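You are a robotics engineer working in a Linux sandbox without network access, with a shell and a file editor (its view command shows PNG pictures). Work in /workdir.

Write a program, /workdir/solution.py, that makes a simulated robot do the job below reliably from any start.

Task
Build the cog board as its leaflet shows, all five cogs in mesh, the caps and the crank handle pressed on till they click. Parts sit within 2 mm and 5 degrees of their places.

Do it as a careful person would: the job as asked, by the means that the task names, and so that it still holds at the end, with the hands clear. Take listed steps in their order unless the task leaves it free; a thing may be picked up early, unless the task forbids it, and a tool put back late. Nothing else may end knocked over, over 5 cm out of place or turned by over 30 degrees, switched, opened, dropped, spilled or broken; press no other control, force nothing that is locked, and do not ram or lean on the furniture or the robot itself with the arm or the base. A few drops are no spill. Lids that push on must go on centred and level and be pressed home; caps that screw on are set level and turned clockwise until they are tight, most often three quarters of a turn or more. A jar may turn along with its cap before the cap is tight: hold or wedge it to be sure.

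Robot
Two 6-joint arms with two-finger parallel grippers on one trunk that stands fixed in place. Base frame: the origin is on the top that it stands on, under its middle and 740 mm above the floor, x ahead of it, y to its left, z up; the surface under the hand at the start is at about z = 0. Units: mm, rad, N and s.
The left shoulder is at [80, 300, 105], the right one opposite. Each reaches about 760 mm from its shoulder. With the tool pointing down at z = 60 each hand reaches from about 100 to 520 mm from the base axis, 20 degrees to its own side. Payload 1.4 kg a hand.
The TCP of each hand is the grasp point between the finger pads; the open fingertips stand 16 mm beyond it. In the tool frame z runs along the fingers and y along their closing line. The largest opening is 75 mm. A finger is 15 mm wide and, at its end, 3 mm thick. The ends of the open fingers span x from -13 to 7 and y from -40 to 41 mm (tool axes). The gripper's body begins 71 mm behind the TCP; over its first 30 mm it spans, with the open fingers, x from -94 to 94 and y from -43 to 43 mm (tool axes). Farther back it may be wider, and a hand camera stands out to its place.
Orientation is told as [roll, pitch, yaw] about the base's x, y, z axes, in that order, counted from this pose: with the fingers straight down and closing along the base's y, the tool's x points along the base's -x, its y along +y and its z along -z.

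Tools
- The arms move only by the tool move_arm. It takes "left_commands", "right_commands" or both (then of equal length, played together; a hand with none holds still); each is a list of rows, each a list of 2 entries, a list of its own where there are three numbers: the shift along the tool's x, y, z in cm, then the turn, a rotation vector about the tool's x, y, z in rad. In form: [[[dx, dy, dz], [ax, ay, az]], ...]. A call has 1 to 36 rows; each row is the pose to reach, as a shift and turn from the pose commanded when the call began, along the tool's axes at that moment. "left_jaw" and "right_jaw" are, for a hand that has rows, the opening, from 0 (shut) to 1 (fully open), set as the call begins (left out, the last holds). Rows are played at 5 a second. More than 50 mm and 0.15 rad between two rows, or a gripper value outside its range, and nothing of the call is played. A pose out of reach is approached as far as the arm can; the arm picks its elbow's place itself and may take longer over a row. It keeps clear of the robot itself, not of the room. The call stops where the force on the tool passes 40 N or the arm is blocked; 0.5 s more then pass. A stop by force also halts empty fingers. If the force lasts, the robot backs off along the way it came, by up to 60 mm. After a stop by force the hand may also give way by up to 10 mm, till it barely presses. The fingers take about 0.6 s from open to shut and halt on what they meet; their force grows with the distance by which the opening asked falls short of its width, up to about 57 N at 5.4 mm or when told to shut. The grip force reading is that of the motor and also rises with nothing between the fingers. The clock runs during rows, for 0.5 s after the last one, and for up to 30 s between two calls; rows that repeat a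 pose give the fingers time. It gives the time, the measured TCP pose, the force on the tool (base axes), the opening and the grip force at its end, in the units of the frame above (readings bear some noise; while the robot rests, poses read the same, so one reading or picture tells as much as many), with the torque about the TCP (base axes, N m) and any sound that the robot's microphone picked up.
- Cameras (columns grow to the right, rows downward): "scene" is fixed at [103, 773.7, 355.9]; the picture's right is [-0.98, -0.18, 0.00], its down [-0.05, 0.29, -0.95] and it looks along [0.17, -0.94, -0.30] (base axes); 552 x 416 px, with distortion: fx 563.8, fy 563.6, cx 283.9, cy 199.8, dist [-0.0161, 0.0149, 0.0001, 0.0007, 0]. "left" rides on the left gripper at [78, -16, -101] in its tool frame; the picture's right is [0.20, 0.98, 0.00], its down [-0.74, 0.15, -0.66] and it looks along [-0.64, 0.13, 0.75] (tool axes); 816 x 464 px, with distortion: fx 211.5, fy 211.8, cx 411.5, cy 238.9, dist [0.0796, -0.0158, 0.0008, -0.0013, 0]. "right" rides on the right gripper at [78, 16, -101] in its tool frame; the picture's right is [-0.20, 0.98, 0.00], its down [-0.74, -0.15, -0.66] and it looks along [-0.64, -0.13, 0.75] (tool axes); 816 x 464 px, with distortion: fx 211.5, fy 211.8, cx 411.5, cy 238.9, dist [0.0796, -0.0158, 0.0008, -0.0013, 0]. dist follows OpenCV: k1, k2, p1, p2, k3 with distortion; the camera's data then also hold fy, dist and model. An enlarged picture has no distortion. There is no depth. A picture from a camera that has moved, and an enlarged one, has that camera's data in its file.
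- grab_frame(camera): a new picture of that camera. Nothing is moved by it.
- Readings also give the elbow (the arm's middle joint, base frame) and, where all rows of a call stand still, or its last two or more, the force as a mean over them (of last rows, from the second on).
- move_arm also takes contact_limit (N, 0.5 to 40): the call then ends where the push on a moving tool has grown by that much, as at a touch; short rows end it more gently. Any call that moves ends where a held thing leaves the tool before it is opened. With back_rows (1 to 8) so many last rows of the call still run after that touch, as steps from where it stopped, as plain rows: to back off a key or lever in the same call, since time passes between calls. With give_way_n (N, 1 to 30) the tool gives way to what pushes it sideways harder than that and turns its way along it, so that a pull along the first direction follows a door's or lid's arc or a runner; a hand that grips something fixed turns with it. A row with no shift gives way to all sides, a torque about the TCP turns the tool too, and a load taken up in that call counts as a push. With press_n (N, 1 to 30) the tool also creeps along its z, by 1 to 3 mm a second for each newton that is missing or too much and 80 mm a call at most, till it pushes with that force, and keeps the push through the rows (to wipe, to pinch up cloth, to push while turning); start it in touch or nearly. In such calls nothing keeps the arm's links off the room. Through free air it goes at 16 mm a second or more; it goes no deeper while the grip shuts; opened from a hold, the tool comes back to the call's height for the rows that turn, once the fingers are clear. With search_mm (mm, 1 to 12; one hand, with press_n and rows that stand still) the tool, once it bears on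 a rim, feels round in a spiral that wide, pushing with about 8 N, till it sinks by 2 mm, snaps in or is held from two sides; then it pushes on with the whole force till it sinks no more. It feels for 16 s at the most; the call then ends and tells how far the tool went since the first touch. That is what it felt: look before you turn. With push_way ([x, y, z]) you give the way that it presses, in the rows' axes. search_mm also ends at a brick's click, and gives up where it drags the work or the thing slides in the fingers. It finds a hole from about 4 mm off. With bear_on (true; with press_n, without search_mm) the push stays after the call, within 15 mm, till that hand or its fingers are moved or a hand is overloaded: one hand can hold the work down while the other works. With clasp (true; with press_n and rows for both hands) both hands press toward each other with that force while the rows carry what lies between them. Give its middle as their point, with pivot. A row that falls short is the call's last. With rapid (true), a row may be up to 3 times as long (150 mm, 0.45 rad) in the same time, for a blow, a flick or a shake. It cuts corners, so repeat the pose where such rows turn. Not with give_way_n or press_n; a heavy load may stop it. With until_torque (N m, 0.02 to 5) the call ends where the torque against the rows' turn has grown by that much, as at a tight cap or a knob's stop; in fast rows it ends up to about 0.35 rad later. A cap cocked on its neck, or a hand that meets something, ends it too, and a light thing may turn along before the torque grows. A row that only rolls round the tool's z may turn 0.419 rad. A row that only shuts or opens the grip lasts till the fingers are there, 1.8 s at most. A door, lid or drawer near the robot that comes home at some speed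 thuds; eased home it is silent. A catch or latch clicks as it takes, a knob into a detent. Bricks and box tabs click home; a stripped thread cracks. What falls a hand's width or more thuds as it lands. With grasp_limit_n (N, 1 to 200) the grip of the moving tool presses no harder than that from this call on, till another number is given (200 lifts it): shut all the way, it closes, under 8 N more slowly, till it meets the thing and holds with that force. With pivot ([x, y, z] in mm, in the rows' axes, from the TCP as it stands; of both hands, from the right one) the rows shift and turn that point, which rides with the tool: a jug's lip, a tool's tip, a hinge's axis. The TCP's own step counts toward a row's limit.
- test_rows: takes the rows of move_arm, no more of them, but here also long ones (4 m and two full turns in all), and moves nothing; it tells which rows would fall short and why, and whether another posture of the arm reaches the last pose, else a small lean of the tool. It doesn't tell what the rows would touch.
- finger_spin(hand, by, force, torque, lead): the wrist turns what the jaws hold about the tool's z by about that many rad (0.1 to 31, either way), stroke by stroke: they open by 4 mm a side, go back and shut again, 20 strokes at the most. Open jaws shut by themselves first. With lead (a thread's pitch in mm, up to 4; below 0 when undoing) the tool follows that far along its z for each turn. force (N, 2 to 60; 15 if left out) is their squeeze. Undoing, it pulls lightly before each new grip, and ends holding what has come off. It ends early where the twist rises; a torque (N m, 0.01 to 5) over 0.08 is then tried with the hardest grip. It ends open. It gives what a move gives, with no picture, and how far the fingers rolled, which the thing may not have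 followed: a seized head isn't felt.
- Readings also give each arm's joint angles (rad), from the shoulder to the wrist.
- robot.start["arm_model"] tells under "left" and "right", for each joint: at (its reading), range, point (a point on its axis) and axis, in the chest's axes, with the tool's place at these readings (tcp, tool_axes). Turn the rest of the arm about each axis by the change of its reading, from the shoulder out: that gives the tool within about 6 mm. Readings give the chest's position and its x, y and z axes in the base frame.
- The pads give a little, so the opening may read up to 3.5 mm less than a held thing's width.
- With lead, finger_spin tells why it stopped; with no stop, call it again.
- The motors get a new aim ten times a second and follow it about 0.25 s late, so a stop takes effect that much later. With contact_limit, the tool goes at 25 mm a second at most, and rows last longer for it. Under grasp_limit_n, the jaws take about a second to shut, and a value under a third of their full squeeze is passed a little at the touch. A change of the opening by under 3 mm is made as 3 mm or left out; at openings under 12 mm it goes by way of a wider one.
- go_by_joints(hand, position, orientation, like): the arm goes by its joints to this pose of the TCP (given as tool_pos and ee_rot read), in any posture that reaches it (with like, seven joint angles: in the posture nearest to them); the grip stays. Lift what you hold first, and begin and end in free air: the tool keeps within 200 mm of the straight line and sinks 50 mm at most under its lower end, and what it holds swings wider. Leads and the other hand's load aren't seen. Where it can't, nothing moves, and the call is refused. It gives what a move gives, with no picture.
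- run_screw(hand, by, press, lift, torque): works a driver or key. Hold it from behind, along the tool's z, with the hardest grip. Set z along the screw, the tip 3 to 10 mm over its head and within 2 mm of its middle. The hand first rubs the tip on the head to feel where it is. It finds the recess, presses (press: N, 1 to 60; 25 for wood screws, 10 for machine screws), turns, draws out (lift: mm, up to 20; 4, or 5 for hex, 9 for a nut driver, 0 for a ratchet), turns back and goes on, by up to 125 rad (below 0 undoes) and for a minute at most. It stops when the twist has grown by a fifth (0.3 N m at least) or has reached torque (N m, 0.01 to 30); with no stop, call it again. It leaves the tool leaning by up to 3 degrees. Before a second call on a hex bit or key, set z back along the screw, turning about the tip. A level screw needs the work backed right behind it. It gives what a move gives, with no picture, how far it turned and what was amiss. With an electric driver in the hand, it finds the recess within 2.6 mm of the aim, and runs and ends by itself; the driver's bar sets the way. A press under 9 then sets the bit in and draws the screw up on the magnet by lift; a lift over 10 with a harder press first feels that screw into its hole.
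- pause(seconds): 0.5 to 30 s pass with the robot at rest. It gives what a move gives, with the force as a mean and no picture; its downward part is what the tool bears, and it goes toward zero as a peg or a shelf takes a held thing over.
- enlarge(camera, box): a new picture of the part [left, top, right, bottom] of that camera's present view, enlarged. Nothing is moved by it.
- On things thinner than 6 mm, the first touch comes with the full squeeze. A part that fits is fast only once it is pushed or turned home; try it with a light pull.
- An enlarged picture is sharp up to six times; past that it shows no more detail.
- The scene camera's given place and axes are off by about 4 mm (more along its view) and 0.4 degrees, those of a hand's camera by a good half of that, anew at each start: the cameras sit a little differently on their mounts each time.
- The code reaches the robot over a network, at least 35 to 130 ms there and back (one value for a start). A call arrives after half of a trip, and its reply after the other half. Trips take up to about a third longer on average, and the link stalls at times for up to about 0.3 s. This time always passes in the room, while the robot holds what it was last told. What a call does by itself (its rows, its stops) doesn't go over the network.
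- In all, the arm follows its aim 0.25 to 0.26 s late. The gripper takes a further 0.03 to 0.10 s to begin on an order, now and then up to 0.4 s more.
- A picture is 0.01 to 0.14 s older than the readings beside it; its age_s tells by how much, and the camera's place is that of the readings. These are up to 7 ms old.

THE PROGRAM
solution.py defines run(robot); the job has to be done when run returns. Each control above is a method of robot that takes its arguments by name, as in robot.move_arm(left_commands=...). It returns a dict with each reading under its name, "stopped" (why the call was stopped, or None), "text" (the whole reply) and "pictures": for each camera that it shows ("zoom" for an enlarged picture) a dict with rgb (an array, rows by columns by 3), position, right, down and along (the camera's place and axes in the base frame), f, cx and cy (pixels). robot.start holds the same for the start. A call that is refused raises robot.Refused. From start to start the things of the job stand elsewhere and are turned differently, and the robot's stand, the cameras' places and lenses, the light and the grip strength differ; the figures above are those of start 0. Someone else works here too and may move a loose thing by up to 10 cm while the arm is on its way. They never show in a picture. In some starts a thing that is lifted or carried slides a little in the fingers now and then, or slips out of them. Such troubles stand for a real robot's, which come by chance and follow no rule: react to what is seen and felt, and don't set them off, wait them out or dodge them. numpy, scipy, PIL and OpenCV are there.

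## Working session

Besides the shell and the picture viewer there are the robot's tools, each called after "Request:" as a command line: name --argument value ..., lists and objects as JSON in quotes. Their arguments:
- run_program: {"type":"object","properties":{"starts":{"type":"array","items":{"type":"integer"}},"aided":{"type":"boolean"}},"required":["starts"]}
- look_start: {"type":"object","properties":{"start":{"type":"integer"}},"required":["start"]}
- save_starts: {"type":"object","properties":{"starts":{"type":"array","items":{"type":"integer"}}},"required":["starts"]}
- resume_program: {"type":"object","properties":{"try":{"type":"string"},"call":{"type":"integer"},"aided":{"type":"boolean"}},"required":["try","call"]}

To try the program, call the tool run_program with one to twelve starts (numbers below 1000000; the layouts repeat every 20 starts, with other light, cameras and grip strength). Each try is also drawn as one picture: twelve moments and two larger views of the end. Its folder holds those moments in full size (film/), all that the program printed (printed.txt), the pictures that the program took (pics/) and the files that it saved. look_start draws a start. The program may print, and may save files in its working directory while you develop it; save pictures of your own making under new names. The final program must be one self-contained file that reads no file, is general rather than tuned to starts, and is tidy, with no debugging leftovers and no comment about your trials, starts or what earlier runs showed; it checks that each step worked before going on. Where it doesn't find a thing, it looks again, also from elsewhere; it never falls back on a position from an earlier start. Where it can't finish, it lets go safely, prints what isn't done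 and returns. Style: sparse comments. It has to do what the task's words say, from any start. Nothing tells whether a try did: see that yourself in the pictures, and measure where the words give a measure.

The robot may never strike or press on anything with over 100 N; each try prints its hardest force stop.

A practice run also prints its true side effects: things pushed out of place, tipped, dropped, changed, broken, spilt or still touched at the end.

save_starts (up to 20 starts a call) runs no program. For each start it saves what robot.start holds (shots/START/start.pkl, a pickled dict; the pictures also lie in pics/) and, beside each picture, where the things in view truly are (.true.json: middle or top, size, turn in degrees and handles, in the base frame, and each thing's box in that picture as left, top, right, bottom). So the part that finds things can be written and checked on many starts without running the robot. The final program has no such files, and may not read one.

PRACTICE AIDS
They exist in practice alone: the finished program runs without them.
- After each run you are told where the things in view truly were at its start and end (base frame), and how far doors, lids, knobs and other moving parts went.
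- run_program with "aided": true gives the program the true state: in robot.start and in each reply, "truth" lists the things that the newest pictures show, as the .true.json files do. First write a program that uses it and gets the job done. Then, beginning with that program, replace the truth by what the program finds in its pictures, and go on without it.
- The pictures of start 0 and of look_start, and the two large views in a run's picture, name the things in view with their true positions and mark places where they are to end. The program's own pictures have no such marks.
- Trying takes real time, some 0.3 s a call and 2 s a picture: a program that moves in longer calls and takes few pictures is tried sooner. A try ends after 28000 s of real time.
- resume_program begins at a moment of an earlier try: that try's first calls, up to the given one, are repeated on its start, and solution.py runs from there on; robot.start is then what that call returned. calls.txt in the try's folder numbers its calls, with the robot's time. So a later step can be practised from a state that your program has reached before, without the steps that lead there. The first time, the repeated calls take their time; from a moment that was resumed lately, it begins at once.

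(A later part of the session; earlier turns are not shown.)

```bash
cd /workdir; wc -l src/*.py; cat src/a_geom.py src/c_arm.py
```

```text
  138 src/a_geom.py
  471 src/b_vision.py
  333 src/c_arm.py
  286 src/d_eyes.py
  555 src/e_job.py
   82 src/z_debug.py
 1865 total
"""Builds the cog board: five cogs in mesh, five caps and the crank handle."""
import cv2
import numpy as np
from scipy.spatial import ConvexHull
from scipy.spatial.transform import Rotation

PI = np.pi
DOWN = np.diag([-1.0, 1.0, -1.0])
PADS = np.array([0.0, 0.0, 9.0])
norm = np.linalg.norm


# ---------------------------------------------------------------- poses

def rot(v):
    return cv2.Rodrigues(np.array(v, float))[0]


def rotvec(R):
    return cv2.Rodrigues(np.ascontiguousarray(R[:3, :3]))[0].ravel()


def pose(p=(0, 0, 0), R=None):
    T = np.eye(4)
    T[:3, 3] = p
    if R is not None:
        T[:3, :3] = R
    return T


def spin(yaw, p=(0, 0, 0)):
    return pose(p, rot([0, 0, yaw]))


def inv(T):
    return pose(-T[:3, :3].T @ T[:3, 3], T[:3, :3].T)


def apply(T, X):
    return np.asarray(X, float) @ T[:3, :3].T + T[:3, 3]


def nudge(T, d):
    return pose(T[:3, 3] + d[:3], rot(d[3:]) @ T[:3, :3])


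def between(A, B):
    """The shift and turn d with nudge(A, d) == B."""
    turn = Rotation.from_matrix(B[:3, :3] @ A[:3, :3].T).as_rotvec()
    return np.r_[B[:3, 3] - A[:3, 3], turn]


def raised(T, h):
    return pose([0, 0, h]) @ T


def apart(A, B):
    return norm(A[:2, 3] - B[:2, 3])


def bearing(v):
    return np.arctan2(v[1], v[0])


def heading(T):
    return bearing(T[:, 0])


def lean(T):
    return np.arccos(np.clip(T[2, 2], -1, 1))


def wrap(a, period=2 * PI):
    return (a + period / 2) % period - period / 2


def slant(tool, part):
    """The angle between the fingers and a part's axis."""
    return np.arccos(np.clip(-tool[:3, 2] @ part[:3, 2], -1, 1))


def squared(grasp):
    """A part's pose in the tool once the pads have centred and squared it."""
    axis = grasp[:3, 2]
    R = rot(np.cross(axis, axis * [1, 0, 1]) / norm(axis[::2]))
    T = pose(PADS, R) @ pose(-PADS) @ grasp
    T[1, 3] = 0
    return T


def tool_pose(p, yaw, tilt=0.0):
    """Fingers down at p; a positive tilt points them away from the camera."""
    return pose(p, rot([0, 0, yaw]) @ rot([0, -tilt, 0]) @ DOWN)


# ---------------------------------------------------------------- arm geometry

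LINKS = [([0, 0, 0], 2), ([19.5, 0, 0], 1), ([0, 0, 264], 1),
         ([-59.9, 0, 245.35], 1), ([-0.26, 0, 73.7], 0), ([0, 0, 0], 2)]
FLANGE = pose([-44.05, 0, -166.4], DOWN)
LOW = np.array([-2.5, -1.5, 0.08, -1.5, -1.5, -2.02])
HIGH = np.array([2.5, 2.0, 3.0, 1.5, 1.5, 2.02])


def forward(base, q, frames=False):
    T, chain = pose(base), []
    for j, (shift, axis) in enumerate(LINKS):
        turn = rot(np.eye(3)[axis] * q[j])
        T = T @ pose(shift, rot([0, -PI, 0]) @ turn if j == 4 else turn)
        chain.append(T)
    T = T @ FLANGE
    return (T, chain) if frames else T


def jacobian(base, q):
    T, chain = forward(base, q, True)
    axes = np.array([F[:3, link[1]] for F, link in zip(chain, LINKS)])
    arms = T[:3, 3] - np.array([F[:3, 3] for F in chain])
    return np.vstack([np.cross(axes, arms).T, axes.T])


def inverse(base, T):
    """Joint angles for a tool pose (elbow up), or None out of reach."""
    W = T @ inv(FLANGE)
    x, y, z = W[:3, 3] - base
    swing = np.arctan2(y, x)
    R = rot([0, 0, -swing]) @ W[:3, :3]
    pitch = np.arctan2(R[0, 2], R[2, 2])
    x, _, z = np.array([np.hypot(x, y) - 19.5, 0, z]) + rot([0, pitch, 0]) @ LINKS[4][0]
    upper, fore = 264.0, np.hypot(59.9, 245.35)
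    cosine = (x * x + z * z - upper ** 2 - fore ** 2) / (2 * upper * fore)
    if abs(cosine) > 0.995:
        return None
    bend = np.arccos(cosine)
    shoulder = np.arctan2(x, z) - np.arctan2(fore * np.sin(bend), upper + fore * cosine)
    elbow = bend + np.arctan2(59.9, 245.35)
    return np.array([swing, shoulder, elbow, wrap(pitch + PI - shoulder - elbow),
                     -np.arcsin(R[1, 2]), np.arctan2(R[1, 0], R[1, 1])])


# ---------------------------------------------------------------- arms

STIFFNESS = np.array([80, 80, 80, 10, 10, 10]) * 1e3
FRICTION = np.array([5, 17, 13, 12, 9, 11]) * 1e-3
BACKLASH = np.array([2.6, 1.2, 0.4, 0.9, 1.6, 1.5]) * 1e-3
STICK = np.array([3, 5, 3.5, 3, 3, 3.5]) * 1e-3
LOW_LIFT = 68.0
SUBSETS = [np.flatnonzero([n >> j & 1 for j in range(6)]) for n in range(1, 64)]

# Errors of an arm's readings: joint offsets, sag, tool, base, and what is left at the present pose.
ERROR_MEAN = np.r_[np.zeros(6), -0.01, -0.003, -0.025, -0.03, np.zeros(17)]
ERROR_SPREAD = np.r_[[0.04] * 6, 0.01, 0.01, 0.015, 0.015, [1.5] * 3, [0.01] * 3, [40.0] * 3, 0.005, 0.005,
                     [0.5] * 3, [0.002] * 3]
DRIFT = slice(21, 27)


class Setback(Exception):
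    """A step did not work and has to be taken up again."""


class Arm:
    """Drives one arm joint by joint, making up for friction."""

    def __init__(self, robot, side):
        self.robot, self.side = robot, side
        self.sign = 1 if side == "left" else -1
        self.base = np.array([60.0, 300.0 * self.sign, 105.0])
        self.error = ERROR_MEAN.copy()
        self.lag = np.array([FRICTION, FRICTION])
        self.slack = np.zeros(6)
        self.q = self.aim = self.mate = None
        self.snapped = self.synced = False
        self.read(robot.start)
        picture = robot.start["pictures"][side]
        self.mount = self.told_mount = inv(self.reading) @ camera_pose(picture)
        self.mount_doubt = np.diag([2.0] * 3 + [0.004] * 3) ** 2
        self.gain = white_balance(picture)
        self.looked_from = self.reading
        self.load = self.grasp = None
        self.doubts = 0

    def read(self, reply):
        a = np.array(reply[self.side + "_joint angles"])
        R = Rotation.from_euler("xyz", reply[self.side + "_ee_rot"]).as_matrix() @ DOWN
        self.width, self.text = reply[self.side + "_width"], reply["text"]
        self.snapped |= "snap" in self.text or "click" in self.text
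        self.force = np.array(reply[self.side + "_ft_force"])  #dbg
        if reply.get("stopped"):
            self.synced = self.mate.synced = False
        self.arrive(pose(reply[self.side + "_tool_pos"], R),
                    np.r_[-self.sign * a[0], a[1], a[3], a[4], self.sign * (a[5] - PI / 2), self.sign * a[6]])

    def arrive(self, reading, rough):
        q = inverse(self.base, reading)
        q = rough if q is None else q
        if self.q is not None:
            self.slack = np.clip(self.slack + q - self.q, -BACKLASH, BACKLASH)
        self.q, self.reading = q, reading

    def model(self, q, error=None):
        """Where the tool truly is at these joint angles."""
        e = self.error if error is None else error
        T, J = forward(self.base, q), jacobian(self.base, q)
        weight = (J[2] + np.cross(J[3:].T, T[:3, :3] @ [-40, 0, -120])[:, 2]) / 300
        T = forward(self.base, q + e[:6] + np.r_[0, e[6:10], 0] * weight) @ nudge(np.eye(4), e[10:16])
        stand = pose(self.base + e[16:19], rot([e[19], e[20], 0])) @ pose(-self.base)
        return nudge(stand @ T, e[DRIFT])

    @property
    def joints(self):
        return self.q - self.slack

    @property
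    def tool(self):
        return self.model(self.joints)

    @property
    def held(self):
        return self.tool @ self.grasp

    @property
    def camera(self):
        return self.tool @ self.mount

    def solve(self, T):
        q = self.joints
        for _ in range(3):
            q = inverse(self.base, forward(self.base, q) @ inv(self.model(q)) @ T)
            if q is None:
                return None
        return q if (q > LOW).all() and (q < HIGH).all() else None

    def sync(self):
        """Makes the commanded pose a known one."""
        q = np.clip(self.q, LOW, HIGH)
        T = forward(self.base, q)
        angles = Rotation.from_matrix(T[:3, :3] @ DOWN).as_euler("xyz")
        self.read(self.robot.go_by_joints(hand=self.side, position=T[:3, 3].tolist(), orientation=angles.tolist()))
        self.aim, self.synced = q, True

    def rows(self, poses):
        start = inv(forward(self.base, self.aim))
        return [[((start @ T)[:3, 3] / 10).tolist(), between(np.eye(4), start @ T)[3:].tolist()] for T in poses]

    def play(self, aims, jaw=None):
        steps = [self.aim]
        for aim in aims:
            d = between(forward(self.base, steps[-1]), forward(self.base, aim))
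            n = int(max(norm(d[:3]) / 45, norm(d[3:]) / 0.14)) + 1
            steps += list(np.linspace(steps[-1], aim, n + 1)[1:])
        for k in range(1, len(steps), 36):
            part = steps[k:k + 36]
            order = {self.side + "_commands": self.rows([forward(self.base, q) for q in part])}
            if jaw is not None:
                order[self.side + "_jaw"] = min(jaw / 75, 1.0)
            reply = self.robot.move_arm(**order)
            self.aim = part[-1]
            self.read(reply)
            trace(self, reply, part)  #dbg
            if reply["stopped"] or "out of reach" in self.text:
                self.aim, self.synced = self.q, False
                raise Setback("the %s arm was stopped: %s" % (self.side, reply["stopped"] or "out of reach"))

    def back_off(self):
        up = self.reading[2, :3] * np.clip(120 - self.reading[2, 3], 0, 70) / 10
        rows = [[(up * k / 4).tolist(), [0, 0, 0]] for k in range(1, 5)]
        self.read(self.robot.move_arm(**{self.side + "_commands": rows}))
        self.sync()

    def can_reach(self, T, spare):
        """Whether the tool can come down to T, and `spare` nearer to the base, without meeting the robot."""
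        inward = (self.base - T[:3, 3]) * [1, 1, 0]
        if norm(inward) > 230:
            return True
        q = self.solve(pose(inward * spare / norm(inward)) @ T)
        if q is None:
            return False
        rows = self.rows([forward(self.base, posture) for posture in self.climb(q, T[2, 3] + 80)[::-1]])
        return "short" not in self.robot.test_rows(**{self.side + "_commands": rows})["text"]

    def ahead(self, way):
        return np.where(way > 0, self.lag[0], -self.lag[1]) * (way != 0)

    def follow(self, path, jaw=None, free=True):
        """Runs through joint angles, each joint led by its friction."""
        way, mark, turned, aims = np.zeros(6), self.joints, self.q, []
        for q in path:
            moves = np.abs(q - mark) > 0.003
            new = np.where(moves, np.sign(q - mark), way)
            turned, way, mark = np.where(new != way, mark, turned), new, np.where(moves, q, mark)
            aims.append(q + self.ahead(way) + np.where(way == 0, self.slack, way * BACKLASH))
        self.play(aims + aims[-1:], jaw)
        moved = (self.q - turned) * way > 0.012
        self.slack = np.where(moved, way * BACKLASH, self.slack)
        if not free:
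            return
        lag = self.aim - self.q
        if (np.abs(lag) > FRICTION + 0.045).any():
            raise Setback("the %s arm fell short of its aim" % self.side)
        for j in np.flatnonzero(moved & (lag * way > 0)):
            self.lag[int(way[j] < 0), j] += 0.25 * (abs(lag[j]) - self.lag[int(way[j] < 0), j])

    def path(self, q0, q1, step):
        """Joint angles along a straight line, bent out where it comes near the arm's base."""
        a, b = (forward(self.base, q)[:3, 3] - self.base for q in (q0, q1))
        nearest = min(norm(a[:2]), norm(b[:2]), 240)
        n = int(max(norm(b - a) / step, np.abs(q1 - q0).max() / 0.13)) + 1
        out = []
        for s in np.arange(1, n + 1) / n:
            plain, p = q0 + (q1 - q0) * s, a + (b - a) * s
            p[:2] *= max(nearest / norm(p[:2]), 1)
            T = forward(self.base, plain)
            swing = bearing(p) - bearing(T[:3, 3] - self.base)
            q = inverse(self.base, pose(self.base + p, rot([0, 0, swing]) @ T[:3, :3]))
            out.append(plain if q is None else np.clip(q, LOW, HIGH))
        return out

    def above(self, q, height):
        """The posture over q with the tool at least that high, kept away from the edges of the reach."""
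        T = self.model(q)
        if T[2, 3] >= height:
            return q
        out = (T[:3, 3] - self.base) * [1, 1, 0]
        r = norm(out)
        least = np.clip(150 - r, 0, 1.5 * max(height - LOW_LIFT, 0))
        for shift in least + np.sign(250 - r) * np.array([0, 10, 20, 35, 50, 70]):
            for tilt in (0, 0.1, 0.25, 0.45):
                change = np.r_[out * shift, np.cross(out, [0, 0, tilt])] / r
                found = self.solve(nudge(raised(T, height - T[2, 3]), change))
                if found is not None:
                    return found
        raise Setback("the %s arm cannot rise here" % self.side)

    def climb(self, q, height):
        return [q, self.above(q, min(height, LOW_LIFT)), self.above(q, height)]

    def goal(self, T):
        q = self.solve(T)
        if q is None:
            raise Setback("out of the %s arm's reach" % self.side)
        return q

    def line(self, T):
        self.follow(self.path(self.joints, self.goal(T), 15))

    def creep(self, T):
        """Moves slowly toward T, as far as it goes freely."""
        self.follow(self.path(self.joints, self.goal(T), 4), free=False)

    def travel(self, T, height, jaw=None):
        """Up to a safe height, over, and down to T."""
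        end = self.goal(T)
        stops = self.climb(self.joints, height) + self.climb(end, height)[::-1]
        path = []
        for q0, q1, step in zip(stops, stops[1:], (12, 20, 35, 20, 6)):
            if np.abs(q1 - q0).max() > 0.002:
                path += self.path(q0, q1, step) + [q1]
        self.follow(path or [end], jaw)

    def grip(self, width):
        self.play([self.q] * 4, width)

    def holds(self, kind):
        return -4.5 < self.width - kind.width < 1.5

    def settle(self, goal, point, tolerance, later=()):
        """Inches single joints till a point of the tool is where it would be at goal.

        Joints in `later` are left alone and counted as if they were there already.
        """
        later = list(later)
        target = forward(self.base, goal) @ pose(point)
        J = jacobian(self.base, goal)
        J[:3] += np.cross(J[3:].T, target[:3, 3] - forward(self.base, goal)[:3, 3]).T
        J /= np.array(tolerance)[:, None]
        scatter = ((J * STICK) ** 2).sum(0)
        last = np.zeros(6)
        for attempt in range(12):
            off = goal - self.joints
            off[later] = 0
            miss = J @ off
            if miss @ miss < 1.5 + 0.25 * attempt:
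                break
            options = []
            for subset in SUBSETS:
                if not set(subset) & set(later):
                    move = np.zeros(6)
                    move[subset] = np.linalg.lstsq(J[:, subset], miss, rcond=None)[0]
                    options.append((((miss - J @ move) ** 2).sum() + 0.3 * scatter[subset].sum(), move))
            move = min(options, key=lambda option: option[0])[1]
            way = np.sign(move)
            lead = self.ahead(way) * np.clip(0.6 + 25 * np.abs(move), 0, 1)
            lead = np.where(way == last, way * np.maximum(way * lead, way * (self.aim - self.q)), lead)
            self.play([self.q + lead + np.where(way == last, 0.7, 1) * move])
            last = way

    def dip(self, goal):
        """Sinks by the shoulder joint alone, so that the other joints stay as they were settled."""
        for extra in (0.003, 0.009, 0.015, 0.021):
            left = goal[1] - self.joints[1]
            if left < 0.002:
                return
            self.play([self.q + np.eye(6)[1] * ((left + extra) * share + self.lag[0, 1])
                       for share in (0.3, 0.6, 1, 1)])
            note("dipped", "%.1f" % ((goal[1] - self.joints[1]) * 1000), self.force)  #dbg

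    def push(self, force):
        """Leans straight down with this force, as far as the joints' springs allow."""
        offset = jacobian(self.base, self.q).T @ [0, 0, -force, 0, 0, 0] / STIFFNESS
        sunk = norm((forward(self.base, self.q + offset) - self.reading)[:3, 3])
        aim = self.q + offset * min(135 / sunk, 1)
        self.play([(self.aim + aim) / 2, aim, aim])


class Tracker:
    """Kalman filter over both arms' errors and the board's pose."""

    def __init__(self, arms):
        n = len(ERROR_MEAN)
        self.arms, self.board = arms, None
        self.slots = {arm: np.arange(k * n, (k + 1) * n) for k, arm in enumerate(arms)}
        self.P = np.diag(np.r_[np.tile(ERROR_SPREAD, 2), np.ones(6)] ** 2)
        for arm in arms:
            self.anchor(arm)

    def anchor(self, arm):
        """Ties the model down: where an arm rests at first, its tool is about where it is read."""
        k, here = np.ix_(self.slots[arm], self.slots[arm]), arm.tool[:3, 3]
        H = np.array([arm.model(arm.q, arm.error + 1e-4 * d)[:3, 3] - here for d in np.eye(len(arm.error))]).T / 1e-4
        gain = self.P[k] @ H.T @ np.linalg.inv(H @ self.P[k] @ H.T + 4.0 ** 2 * np.eye(3))
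        arm.error += gain @ (arm.reading[:3, 3] - here)
        self.P[k] -= gain @ H @ self.P[k]

    def loosen_board(self, shift, turn):
        self.P[-6:, -6:] += np.diag([shift, shift, 0, 0, 0, turn]) ** 2

    def reset_board(self, T):
        self.board = spin(heading(T), [T[0, 3], T[1, 3], 0])
        self.P[-6:], self.P[:, -6:] = 0, 0
        self.P[-6:, -6:] = np.diag([25, 25, 0.1, 0.0005, 0.0005, 0.15]) ** 2

    def arm_moved(self, arm):
        d = between(arm.looked_from, arm.reading)
        keep = np.exp(-(norm(d[:3]) + 150 * norm(d[3:]) + 3) / 80)
        arm.looked_from = arm.reading
        arm.error[DRIFT] *= keep
        k = self.slots[arm][DRIFT]
        self.P[k] *= keep
        self.P[:, k] *= keep
        self.P[k, k] += (1 - keep ** 2) * ERROR_SPREAD[DRIFT] ** 2

    def predict(self, arm, joints):
        """The board in the camera's frame, its sensitivity to the state, and its covariance."""
        def seen(d):
            return inv(arm.model(joints, arm.error + d[:-6]) @ arm.mount) @ nudge(self.board, d[-6:])

        k = np.r_[self.slots[arm], -6:0]
        T = seen(np.zeros(len(k)))
        H = np.zeros((6, len(self.P)))
        H[:, k] = np.array([between(T, seen(1e-4 * d)) for d in np.eye(len(k))]).T / 1e-4
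        return T, H, H @ self.P @ H.T

    def update(self, arm, joints, H, covariance, fit):
        gain = self.P @ H.T @ np.linalg.inv(covariance)
        for _ in range(4):
            d = gain @ between(inv(arm.model(joints) @ arm.mount) @ self.board, fit.pose)
            self.board = nudge(self.board, d[-6:])
            for each in self.arms:
                each.error += d[self.slots[each]]
        self.P -= gain @ (covariance - fit.covariance) @ gain.T
        self.P = (self.P + self.P.T) / 2
```

```bash
cd /workdir; sed -n 1,420p src/e_job.py
```

```text
# ---------------------------------------------------------------- the job

CLEAR = 88.0
TILTS = (0.0, 0.15, 0.3, 0.42, -0.2, -0.35, -0.5, -0.62)
LEANS = np.array([0.95, 0.8, 0.62, 0.5, 0.35, 0])
MOST_SLANT, FALLEN = 0.7, 0.14
YAWS = np.arange(24) * PI / 12
STATIONS = (55, 0), (20, 0), (-15, 0)
MORE_STATIONS = (35, -70), (-20, -70), (-60, 0), (-65, -70), (75, 0), (0, 70)
COG_TOLERANCE = [0.7, 0.7, 2, 0.015, 0.015, 0.02]
CAP_TOLERANCE = [0.35, 0.35, 1.5, 0.015, 0.015, 0.1]


def stance(kind, part, yaw, tilt):
    """The tool's pose when it holds a part that has this pose."""
    angle = slant(tool_pose([0, 0, 0], yaw, tilt), part)
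    rise = kind.tips + (6.3 * np.cos(angle) + 6.4 * np.sin(angle) if angle < MOST_SLANT else 4)
    return tool_pose(apply(part, [0, 0, rise]), yaw, tilt) @ pose(-PADS)


def hand_points(width):
    """Points over the fingers, half open and shut on the part, the gripper's body and the camera."""
    points = []
    for solid in fingers(width) + fingers(width + 10):
        for upper, lower, n in zip(solid, solid[1:], (2, 5, 8)):
            points += [upper + (lower - upper) * (k + 1) / n for k in range(n)]
    points.append([(x, y, -71) for x in np.linspace(-94, 94, 13) for y in np.linspace(-43, 43, 7)])
    points.append([(x, y, -85) for x in (85, 105) for y in (-35, 0, 35)])
    return np.vstack(points)


class Job:
    def __init__(self, robot):
        self.robot = robot
        self.arms = [Arm(robot, "left"), Arm(robot, "right")]
        self.arms[0].mate, self.arms[1].mate = self.arms[::-1]
        self.scene = Scene(robot, self.arms)
        self.hands = {kind: hand_points(kind.width) for kind in KINDS}
        self.parked = set()
        self.far = 0.0
        self.troubled, self.tried, self.failed = False, [], []

    # moving about

    def use(self, arm):
        self.park(arm.mate)
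        self.parked.discard(arm)
        if not arm.synced:
            arm.sync()

    def station(self, arm, swing, turn=0):
        """Goes to a high viewpoint near the arm's base, arm and hand turned so many degrees toward the middle."""
        swing, turn = -arm.sign * np.radians([swing, turn])
        p = np.r_[arm.base[:2] + 205 * np.array([np.cos(swing), np.sin(swing)]), 140]
        arm.travel(tool_pose(p, swing + turn), self.height(arm), None if arm.load else 75)

    def park(self, arm):
        if arm not in self.parked:
            self.station(arm, -35)
            self.parked.add(arm)

    def height(self, arm):
        """Tool height at which the fingers and their load clear everything."""
        return CLEAR + (max(norm(arm.grasp[:3, 3]), TIP) if arm.load else TIP + 5)

    def hover(self, arm, T, jaw=None):
        self.use(arm)
        self.tried, height = [(arm, T)], self.height(arm)
        arm.travel(arm.model(arm.above(arm.goal(T), height)), height, jaw)

    # looking round

    def overview(self, arm, swing, turn=0):
        scene = self.scene
        self.use(arm)
        self.station(arm, swing, turn)
        view = scene.wide(arm)
        scene.see_board(arm, [view])
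        scene.overviews = scene.overviews[-17:] + [(arm, arm.joints, view, scene.covered(arm, view))]
        if scene.pegs is not None:
            scene.spot_things(*scene.overviews[-1])

    def look_round(self, found, stations, near=-1.0):
        """Takes overviews, the arm nearer to y = near first, till found() holds."""
        for arm in sorted(self.arms, key=lambda arm: abs(arm.base[1] - near)):
            for station in stations:
                if not found():
                    self.overview(arm, *station)
        return found()

    def face(self, arm, point, turn=0.0):
        """Goes to a middling height with the camera facing a point."""
        way = (point - arm.base) * [1, 1, 0]
        p = arm.base + way * np.clip(norm(way) - 10, 190, 390) / norm(way)
        self.use(arm)
        arm.travel(tool_pose([p[0], p[1], 125], bearing(way) + turn, 0.15), self.height(arm), 75)

    def study_board(self, arm, y, turn):
        """Looks at the board from over a point of its long axis; gives the views, if they show it."""
        scene = self.scene
        self.face(arm, apply(scene.board, [0, y, 0]), turn)
        wide = scene.wide(arm)
        if not scene.see_board(arm, [wide]):
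            return []
        views = [wide, scene.zoom(arm, apply(scene.board, [0, y / 2, 30]), 95)]
        return views if scene.see_board(arm, views) else []

    def survey(self):
        scene, shots = self.scene, []
        for arm in self.arms:
            arm.sync()
            self.park(arm)
        for arm in self.arms:
            scene.calibrate(arm, scene.wide(arm))
            arm.grip(30)
            scene.calibrate(arm, scene.zoom(arm, arm.tool[:3, 3], 32))
            for station in STATIONS:
                self.overview(arm, *station)
        if not self.look_round(lambda: scene.board is not None, MORE_STATIONS):
            raise Setback("the board was not found")
        for turn in (0.3, -0.3):
            for arm in self.arms[::-1]:
                for end in (arm.sign, -arm.sign):
                    for view in self.study_board(arm, -60 * end, turn * end)[1:]:
                        shots.append((view, inv(arm.camera) @ scene.board,
                                      scene.covered(arm, view), scene.blockers(arm)))
            if shots and scene.measure_pegs(shots):
                break
        else:
            raise Setback("the pegs were not found")
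        for overview in scene.overviews:
            scene.spot_things(*overview)
        self.look_round(lambda: all(len(scene.best(kind)) == scene.wanted(kind) for kind in KINDS), MORE_STATIONS)
        self.far = max([t.pose[0, 3] for kind in KINDS for t in scene.best(kind)] + [scene.board[0, 3] + 100])
        note("things", " | ".join("%s %.2f %d %d" % (t.kind.colour[:3], t.belief, *t.pose[:2, 3]) for t in scene.things if t.belief > 0.55))  #dbg

    def choose(self, seat):
        """The loose part for a seat; caps go to the pegs in their order across the table."""
        scene, kind = self.scene, seat.kind
        if not scene.best(kind):
            scene.lost.add(kind)
        for stations in (STATIONS, MORE_STATIONS):
            self.look_round(lambda: scene.best(kind), stations, self.active().base[1])
        things = sorted(scene.best(kind) or scene.best(kind, 0.5), key=lambda t: t.pose[1, 3])
        if not things:
            raise Setback("no %s was found" % kind.name)
        across = [scene.place(s)[1, 3] for s in scene.seats if s.kind is kind and s.pose is None]
        rank = sum(y < scene.place(seat)[1, 3] for y in across)
        return things[round(rank * (len(things) - 1) / max(len(across) - 1, 1))]

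    def active(self):
        return min(self.arms, key=lambda arm: (arm.load is None, arm in self.parked))

    # planning

    def obstacles(self, but=None):
        """Upright cylinders (x, y, radius, top) round everything known."""
        scene = self.scene
        parts = [(t.kind, t.pose) for t in scene.things if t is not but and t.belief > 0.72 and scene.wanted(t.kind)]
        parts += [(seat.kind, scene.board @ seat.pose) for seat in scene.filled() if seat is not but]
        out = [(*apply(T, [x, 0, 0])[:2], r, T[2, 3] + top) for kind, T in parts for x, r, _, top in kind.bulk]
        out += [(*apply(scene.board, np.r_[peg, 0])[:2], 5, STUD_TOP + 3) for peg in scene.pegs]
        return np.array(out + [(0, 0, 55, 600)])

    def strain(self, arm, kind, T, part, obstacles, lift):
        """How awkward it is to hold the tool at T, on a part at that pose, and `lift` above; inf if impossible."""
        if norm(T[:2, 3] - arm.mate.base[:2]) < 180:
            return np.inf
        if abs(T[:3, 1] @ part[:3, 2]) > FALLEN or kind.teeth and slant(T, part) > MOST_SLANT:
            return np.inf
        cost = sum(1.5 * np.exp(-np.sum((between(F, T) / [80, 80, 80, 0.4, 0.4, 0.4]) ** 2))
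                   for user, F in self.failed if user is arm)
        for h in (lift, 0):
            q = inverse(arm.base, raised(T, h))
            if q is None:
                return np.inf
            room = np.minimum(q - arm.error[:6] - LOW, HIGH - q + arm.error[:6]).min()
            if room < 0.06 or q[2] < 0.55:
                return np.inf
            cost += 3 * max(0.25 - room, 0) + 1.5 * max(0.95 - q[2], 0)
        points = apply(T, self.hands[kind])
        distance = norm(obstacles[:, :2] - part[:2, 3], axis=1)
        pins = [(*apply(part, [x, 0, 0])[:2], r - 2, part[2, 3] + top - 1) for x, r, _, top in kind.bulk[2:]]
        near = np.vstack([obstacles[(distance > 4) & (distance < 200)], *pins])
        gaps = np.maximum(norm(points[:, None, :2] - near[:, :2], axis=2) - near[:, 2], points[:, 2:] - near[:, 3] + 1)
        local = apply(inv(self.scene.board), points)
        to_board = np.maximum((np.abs(local[:, :2]) - BOARD_HALF).max(1), local[:, 2] - BOARD_TOP + 3)
        gap = min(gaps.min(initial=99), to_board.min(), points[np.abs(self.hands[kind][:, 0]) > 20, 2].min() - 9)
        if gap < 2:
            return np.inf
        wrist = forward(arm.base, q, True)[1][3]
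        ahead = max(points[:, 0].max(), apply(wrist, [0, 0, 74])[0] + 70 * abs(np.cos(q[0])), wrist[0, 3] + 45)
        bulges = apply(T, [(100, -28 * arm.sign, -68), (-25, 0, -40)]) - arm.base
        crowding = ([70, 135] - np.hypot(norm(bulges[:, :2], axis=1), np.maximum(bulges[:, 2] + 16, 0))).max()
        return (cost + 0.25 * q[5] ** 2 + 0.25 * max(7 - gap, 0) + max(ahead - self.far - 60, 0) / 12
                + max(crowding, 0) / 10 + 2.5 * lean(T @ pose(R=DOWN)) ** 2 + norm(T[:2, 3] - arm.base[:2]) / 500)

    def grips(self, arm, kind, part, tilt, obstacles, lift, shift=0.0):
        if norm(part[:2, 3] - arm.base[:2]) > 560:
            return np.full(len(YAWS), np.inf)
        poses = [stance(kind, part, yaw + shift, tilt) for yaw in YAWS]
        costs = np.array([self.strain(arm, kind, T, part, obstacles, lift) for T in poses])
        return costs + ([12 * slant(T, part) for T in poses] if lean(part) > FALLEN else 3 * max(-tilt, 0))

    def routes(self, thing, seat=None):
        """(cost, arm, yaw, tilt) of the ways to take a thing so that the same grip can put it into a seat."""
        kind, obstacles, fallen = thing.kind, self.obstacles(thing), lean(thing.pose) > FALLEN
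        out = []
        for arm in self.arms:
            for tilt in TILTS + ((0.6,) if fallen else ()):
                costs = self.grips(arm, kind, thing.pose, tilt, obstacles, 30)
                if seat and not fallen and np.isfinite(costs).any():
                    goal = self.scene.place(seat)
                    put = self.grips(arm, kind, goal, tilt, obstacles, seat.lift, heading(goal) - heading(thing.pose))
                    easiest = (np.maximum(put, np.roll(put, 1)) if kind.teeth else put).min()
                    costs = costs + (np.minimum(put, easiest + 6) if seat.exact else easiest)
                out += [(cost, arm, yaw, tilt) for cost, yaw in zip(costs, YAWS) if np.isfinite(cost)]
        return sorted(out, key=lambda route: route[0])

    def first_route(self, thing, routes, goal=None):
        """The best route that keeps clear of the robot itself, with room to spare if there is any."""
        for spare in (14, 8):
            for route in routes:
                _, arm, yaw, tilt = route
                T = stance(thing.kind, thing.pose, yaw, tilt)
                if arm.can_reach(T, spare) and (goal is None or arm.can_reach(goal @ inv(thing.pose) @ T, spare + 4)):
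                    return route
        return None

    def easiest(self, arm, options, lift):
        """The best of some (cost, pose) options for the load, with the arm's strain added."""
        obstacles = self.obstacles()
        costs = [cost + self.strain(arm, arm.load, T @ inv(arm.grasp), T, obstacles, lift) for cost, T in options]
        for k in np.argsort(costs):
            if np.isinf(costs[k]) or arm.can_reach(options[k][1] @ inv(arm.grasp), 8):
                return costs[k], options[k][1]
        return np.inf, options[0][1]

    def best_turn(self, arm, seat):
        """The cost and pose of the load in its seat, turned so that it goes there most easily."""
        goal, n = self.scene.place(seat), seat.kind.teeth or 36
        return self.easiest(arm, [(6 * (seat.exact and k > 0), goal @ spin(2 * PI * k / n)) for k in range(n)], seat.lift)

    def best_rest(self, arm, p):
        """The cost and pose of the load left on the ground at p: standing, or else lying with its top to the arm."""
        kind, out, options = arm.load, (p - arm.base)[:2] / norm((p - arm.base)[:2]), []
        for tilt in set(np.clip(np.arctan2(-arm.grasp[0, 2], -arm.grasp[2, 2]), -LEANS, LEANS)):
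            low = pose(R=(tool_pose(p, 0, tilt) @ arm.grasp)[:3, :3])
            low = raised(low, -apply(low, kind.mesh.points)[:, 2].min())
            for T in (spin(yaw, p) @ low for yaw in YAWS):
                options.append((25 * lean(T) if kind.stands(T) else 25 + 8 * abs(T[2, 2]) + 5 * T[:2, 2] @ out, T))
        return self.easiest(arm, options, 30)

    def free_spot(self, arm, seat):
        """A pose on bare ground for the load, from where some arm can take it on to the seat."""
        scene, kind, obstacles = self.scene, arm.load, self.obstacles()
        spots = np.mgrid[90:420:20, -280:281:20, 2:3].reshape(3, -1).T.astype(float)
        room = kind.radius + 22
        ok = (norm(spots[:, None, :2] - obstacles[:, :2], axis=2) - obstacles[:, 2]).min(1) > room + 8
        ok &= (np.abs(apply(inv(scene.board), spots)[:, :2]) - BOARD_HALF).max(1) > room
        disc = np.vstack([ring(r, 0, n=40) for r in np.linspace(2, kind.radius + 12, 14)])
        bare = np.zeros(len(spots), bool)
        for looker, joints, view, covered in scene.overviews:
            u = view.pixels(apply(inv(looker.model(joints) @ looker.mount), spots[:, None] + disc))
            smooth = view.slope(0.8) < 0.045
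            bare |= (view.inside(u, 2) & (pick(view.valid & (1 - covered) & smooth, u) > 0)).all(1)
        users = self.arms if seat else [arm]
        worst = np.max([np.abs(norm(spots[:, :2] - user.base[:2], axis=1) - 300) for user in users], 0)
        options = []
        for p in spots[ok][np.argsort((worst + 1000 * ~bare)[ok])][:36:3]:
            cost, T = self.best_rest(arm, p)
            if seat and np.isfinite(cost):
                onward = self.routes(Thing(kind, kind.at_rest(T), 0), seat)
                cost += onward[0][0] if onward else np.inf
            if np.isfinite(cost):
                options.append((cost, T))
        if not options:
            raise Setback("there is no free place for the %s" % kind.name)
        return min(options, key=lambda option: option[0])[1]

    # handling

    def fetch(self, thing, seat):
        """Picks a thing up, if possible with a grip that can also put it into its seat."""
        scene, kind = self.scene, thing.kind
        for _ in range(4):
            before = thing.pose
            direct = [route for route in self.routes(thing, seat) if route[0] < 12]
            route = (seat.exact and self.first_route(thing, direct[:30], scene.place(seat))
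                     or self.first_route(thing, direct) or self.first_route(thing, self.routes(thing)))
            if route:
                _, arm, yaw, tilt = route
                note("route", kind.name, "%.1f" % route[0], arm.side, "%.0f" % np.degrees(yaw), tilt, thing.pose[:3, 3])  #dbg
                T = stance(kind, before, yaw, min(tilt, 0) if lean(before) > FALLEN else tilt)
                self.hover(arm, stance(kind, before, yaw, tilt) if arm.solve(T) is None else T, kind.width + 14)
            elif thing.score <= 1:
                arm = min(self.arms, key=lambda arm: apart(before, pose(arm.base)))
                self.face(arm, before[:3, 3])
            else:
                scene.things.remove(thing)
                raise Setback("the %s is out of reach" % kind.name)
            if not scene.see_thing(arm, thing):
                raise Setback("the %s is not where it was" % kind.name)
            moved = between(before, thing.pose)
            same = norm(moved[:2]) < 12 and lean(inv(before) @ thing.pose) < 0.2
            if route and same and not (seat.exact and abs(moved[5]) > 0.15):
                T = stance(kind, thing.pose, yaw, tilt)
                if np.isfinite(self.strain(arm, kind, T, thing.pose, self.obstacles(thing), 30)) and arm.can_reach(T, 5):
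                    return self.take(arm, thing, yaw, tilt)
        raise Setback("the %s keeps moving" % kind.name)

    def take(self, arm, thing, yaw, tilt):
        scene, kind = self.scene, thing.kind
        T = stance(kind, thing.pose, yaw, tilt)
        arm.travel(raised(T, 5), T[2, 3] + kind.height - kind.tips + 12)
        view = scene.zoom(arm, apply(thing.pose, [0, 0, kind.height / 2]), max(kind.radius, kind.height / 2) + 10)
        loose = 2 if lean(thing.pose) > FALLEN else 1
        fit, P = scene.measure(arm, [view], kind, thing.pose, [1.5 * loose] * 3 + [0.01 * loose ** 2] * 2 + [0.03],
                               [6, 3.5, 2, 1.2, 0.7][2 - loose:])
        if fit.quality < 0.55:
            raise Setback("the %s is not between the fingers" % kind.name)
        thing.pose = P
        T = stance(kind, P, yaw, tilt)
        arm.line(T)
        arm.settle(arm.goal(T), PADS, [0.9, 0.9, 1.0, 0.02, 0.02, 0.1])
        grasp = inv(arm.tool) @ P
        arm.grip(0)
        note("grip", kind.name, arm.width, grasp[:3, 3])  #dbg
        if not arm.holds(kind):
            raise Setback("the grip on the %s failed" % kind.name)
        scene.things.remove(thing)
        arm.load, arm.grasp, arm.doubts = kind, squared(grasp), 0

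    def lower(self, arm, level, turn=0.0):
        arm.creep(spin(heading(arm.held) + turn, np.r_[arm.held[:2, 3], level]) @ inv(arm.grasp))
        note("lower", "%.1f %.2f" % (level, turn), (inv(self.scene.board) @ arm.held)[:3, 3], "lean %.1f" % np.degrees(lean(arm.held)), arm.force)  #dbg

    def withdraw(self, arm, room=10):
        """Eases off, opens if there is a load, and rises clear."""
        kind, arm.load = arm.load, None
        arm.play([(arm.aim + arm.q) / 2, arm.q])
        if kind:
            arm.grip(kind.width + room)
        arm.travel(arm.model(arm.above(arm.joints, max(self.height(arm), arm.tool[2, 3] + 25))), arm.tool[2, 3] + 25)
        if not arm.synced:
            arm.sync()

    def set_down(self, arm, seat=None):
        """Leaves the load on bare ground, from where it can go on to the seat if one is given."""
        scene, kind = self.scene, arm.load
        self.overview(arm, 40)
        T = self.free_spot(arm, seat)
        note("spot", T[:3, 3], "lean %.2f slant %.2f" % (lean(T), slant(arm.tool, arm.held)))  #dbg
        arm.travel(raised(T, 15) @ inv(arm.grasp), self.height(arm))
        scene.see_load(arm, [scene.zoom(arm, apply(arm.held, [0, 0, 12]), kind.radius + 25)])
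        arm.line(raised(T, 8) @ inv(arm.grasp))
        arm.creep(raised(T, -5) @ inv(arm.grasp))
        note("rest", arm.held[:3, 3], "lean %.1f" % np.degrees(lean(arm.held)), arm.force)  #dbg
        scene.things.append(Thing(kind, kind.at_rest(T), 1))
        self.withdraw(arm, 24)

    # putting on

    def sight(self, arm, seat):
        """Measures the board, the load, and the cog that the load has to match."""
        scene, kind = self.scene, seat.kind
        target = apply(scene.place(seat), [0, 0, seat.depth])
        load = apply(arm.held, [0, 0, 8]) if arm.load else target
        radius = norm(load - target) / 2 + (kind.radius + 22 if kind.teeth else 45 if kind is HANDLE else 26)
        views = [scene.wide(arm), scene.zoom(arm, (load + target) / 2, radius)]
        if arm.load and not scene.see_load(arm, views[1:]):
            raise Setback("the %s cannot be made out in the fingers" % kind.name)
        if not scene.see_board(arm, views):
            raise Setback("the board is not in sight")
        if kind is HANDLE or kind.teeth and seat.peg:
            scene.see_seat(arm, views, scene.seats[max(seat.peg - 1, 0)])

    def line_up(self, arm, seat, target, tolerance):
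        """Brings the load, or else the fingertips, down to where the tool pose target() has them."""
        for _ in range(3):
            before = target()
            self.hover(arm, before)
            self.sight(arm, seat)
            if apart(before, target()) < 15:
                break
        for attempt in range(5):
            point = arm.grasp[:3, 3] if arm.load else np.array([0, 0, TIP])
            goal = arm.goal(target())
            ready = arm.model(goal - np.eye(6)[1] * 12 / norm(target()[:2, 3] - arm.base[:2]))
            miss = apply(arm.tool, point) - apply(ready, point)
            note("miss", miss)  #dbg
            if norm(miss) < 5 + attempt:
                arm.settle(goal, point, tolerance, later=[1])
                note("settled", apply(inv(self.scene.board) @ arm.tool, point), "peg", self.scene.goal(seat)[:2, 3])  #dbg
                arm.dip(goal)
                note("engaged", apply(inv(self.scene.board) @ arm.tool, point))  #dbg
                self.scene.tracker.loosen_board(1, 0.005)
                return
            arm.travel(ready, min(arm.tool[2, 3], ready[2, 3] + 22))
            self.sight(arm, seat)
        raise Setback("the %s could not be lined up" % seat.name)

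    def put_on(self, arm, seat):
        scene, kind = self.scene, seat.kind
        chosen = heading(inv(scene.board) @ self.best_turn(arm, seat)[1])

        def target():
            turn = chosen - heading(scene.goal(seat))
            turn -= wrap(turn, 2 * PI / kind.teeth) if kind.teeth else 0
            return scene.place(seat) @ spin(turn, [0, 0, seat.depth - 2.5]) @ inv(arm.grasp)

        arm.snapped = False
        self.line_up(arm, seat, target, COG_TOLERANCE if kind.teeth else CAP_TOLERANCE)
        if kind.teeth:
            self.slide_down(arm, seat)
        else:
            self.lower(arm, seat.level + 1)
            self.press(arm, (6, 10))
```

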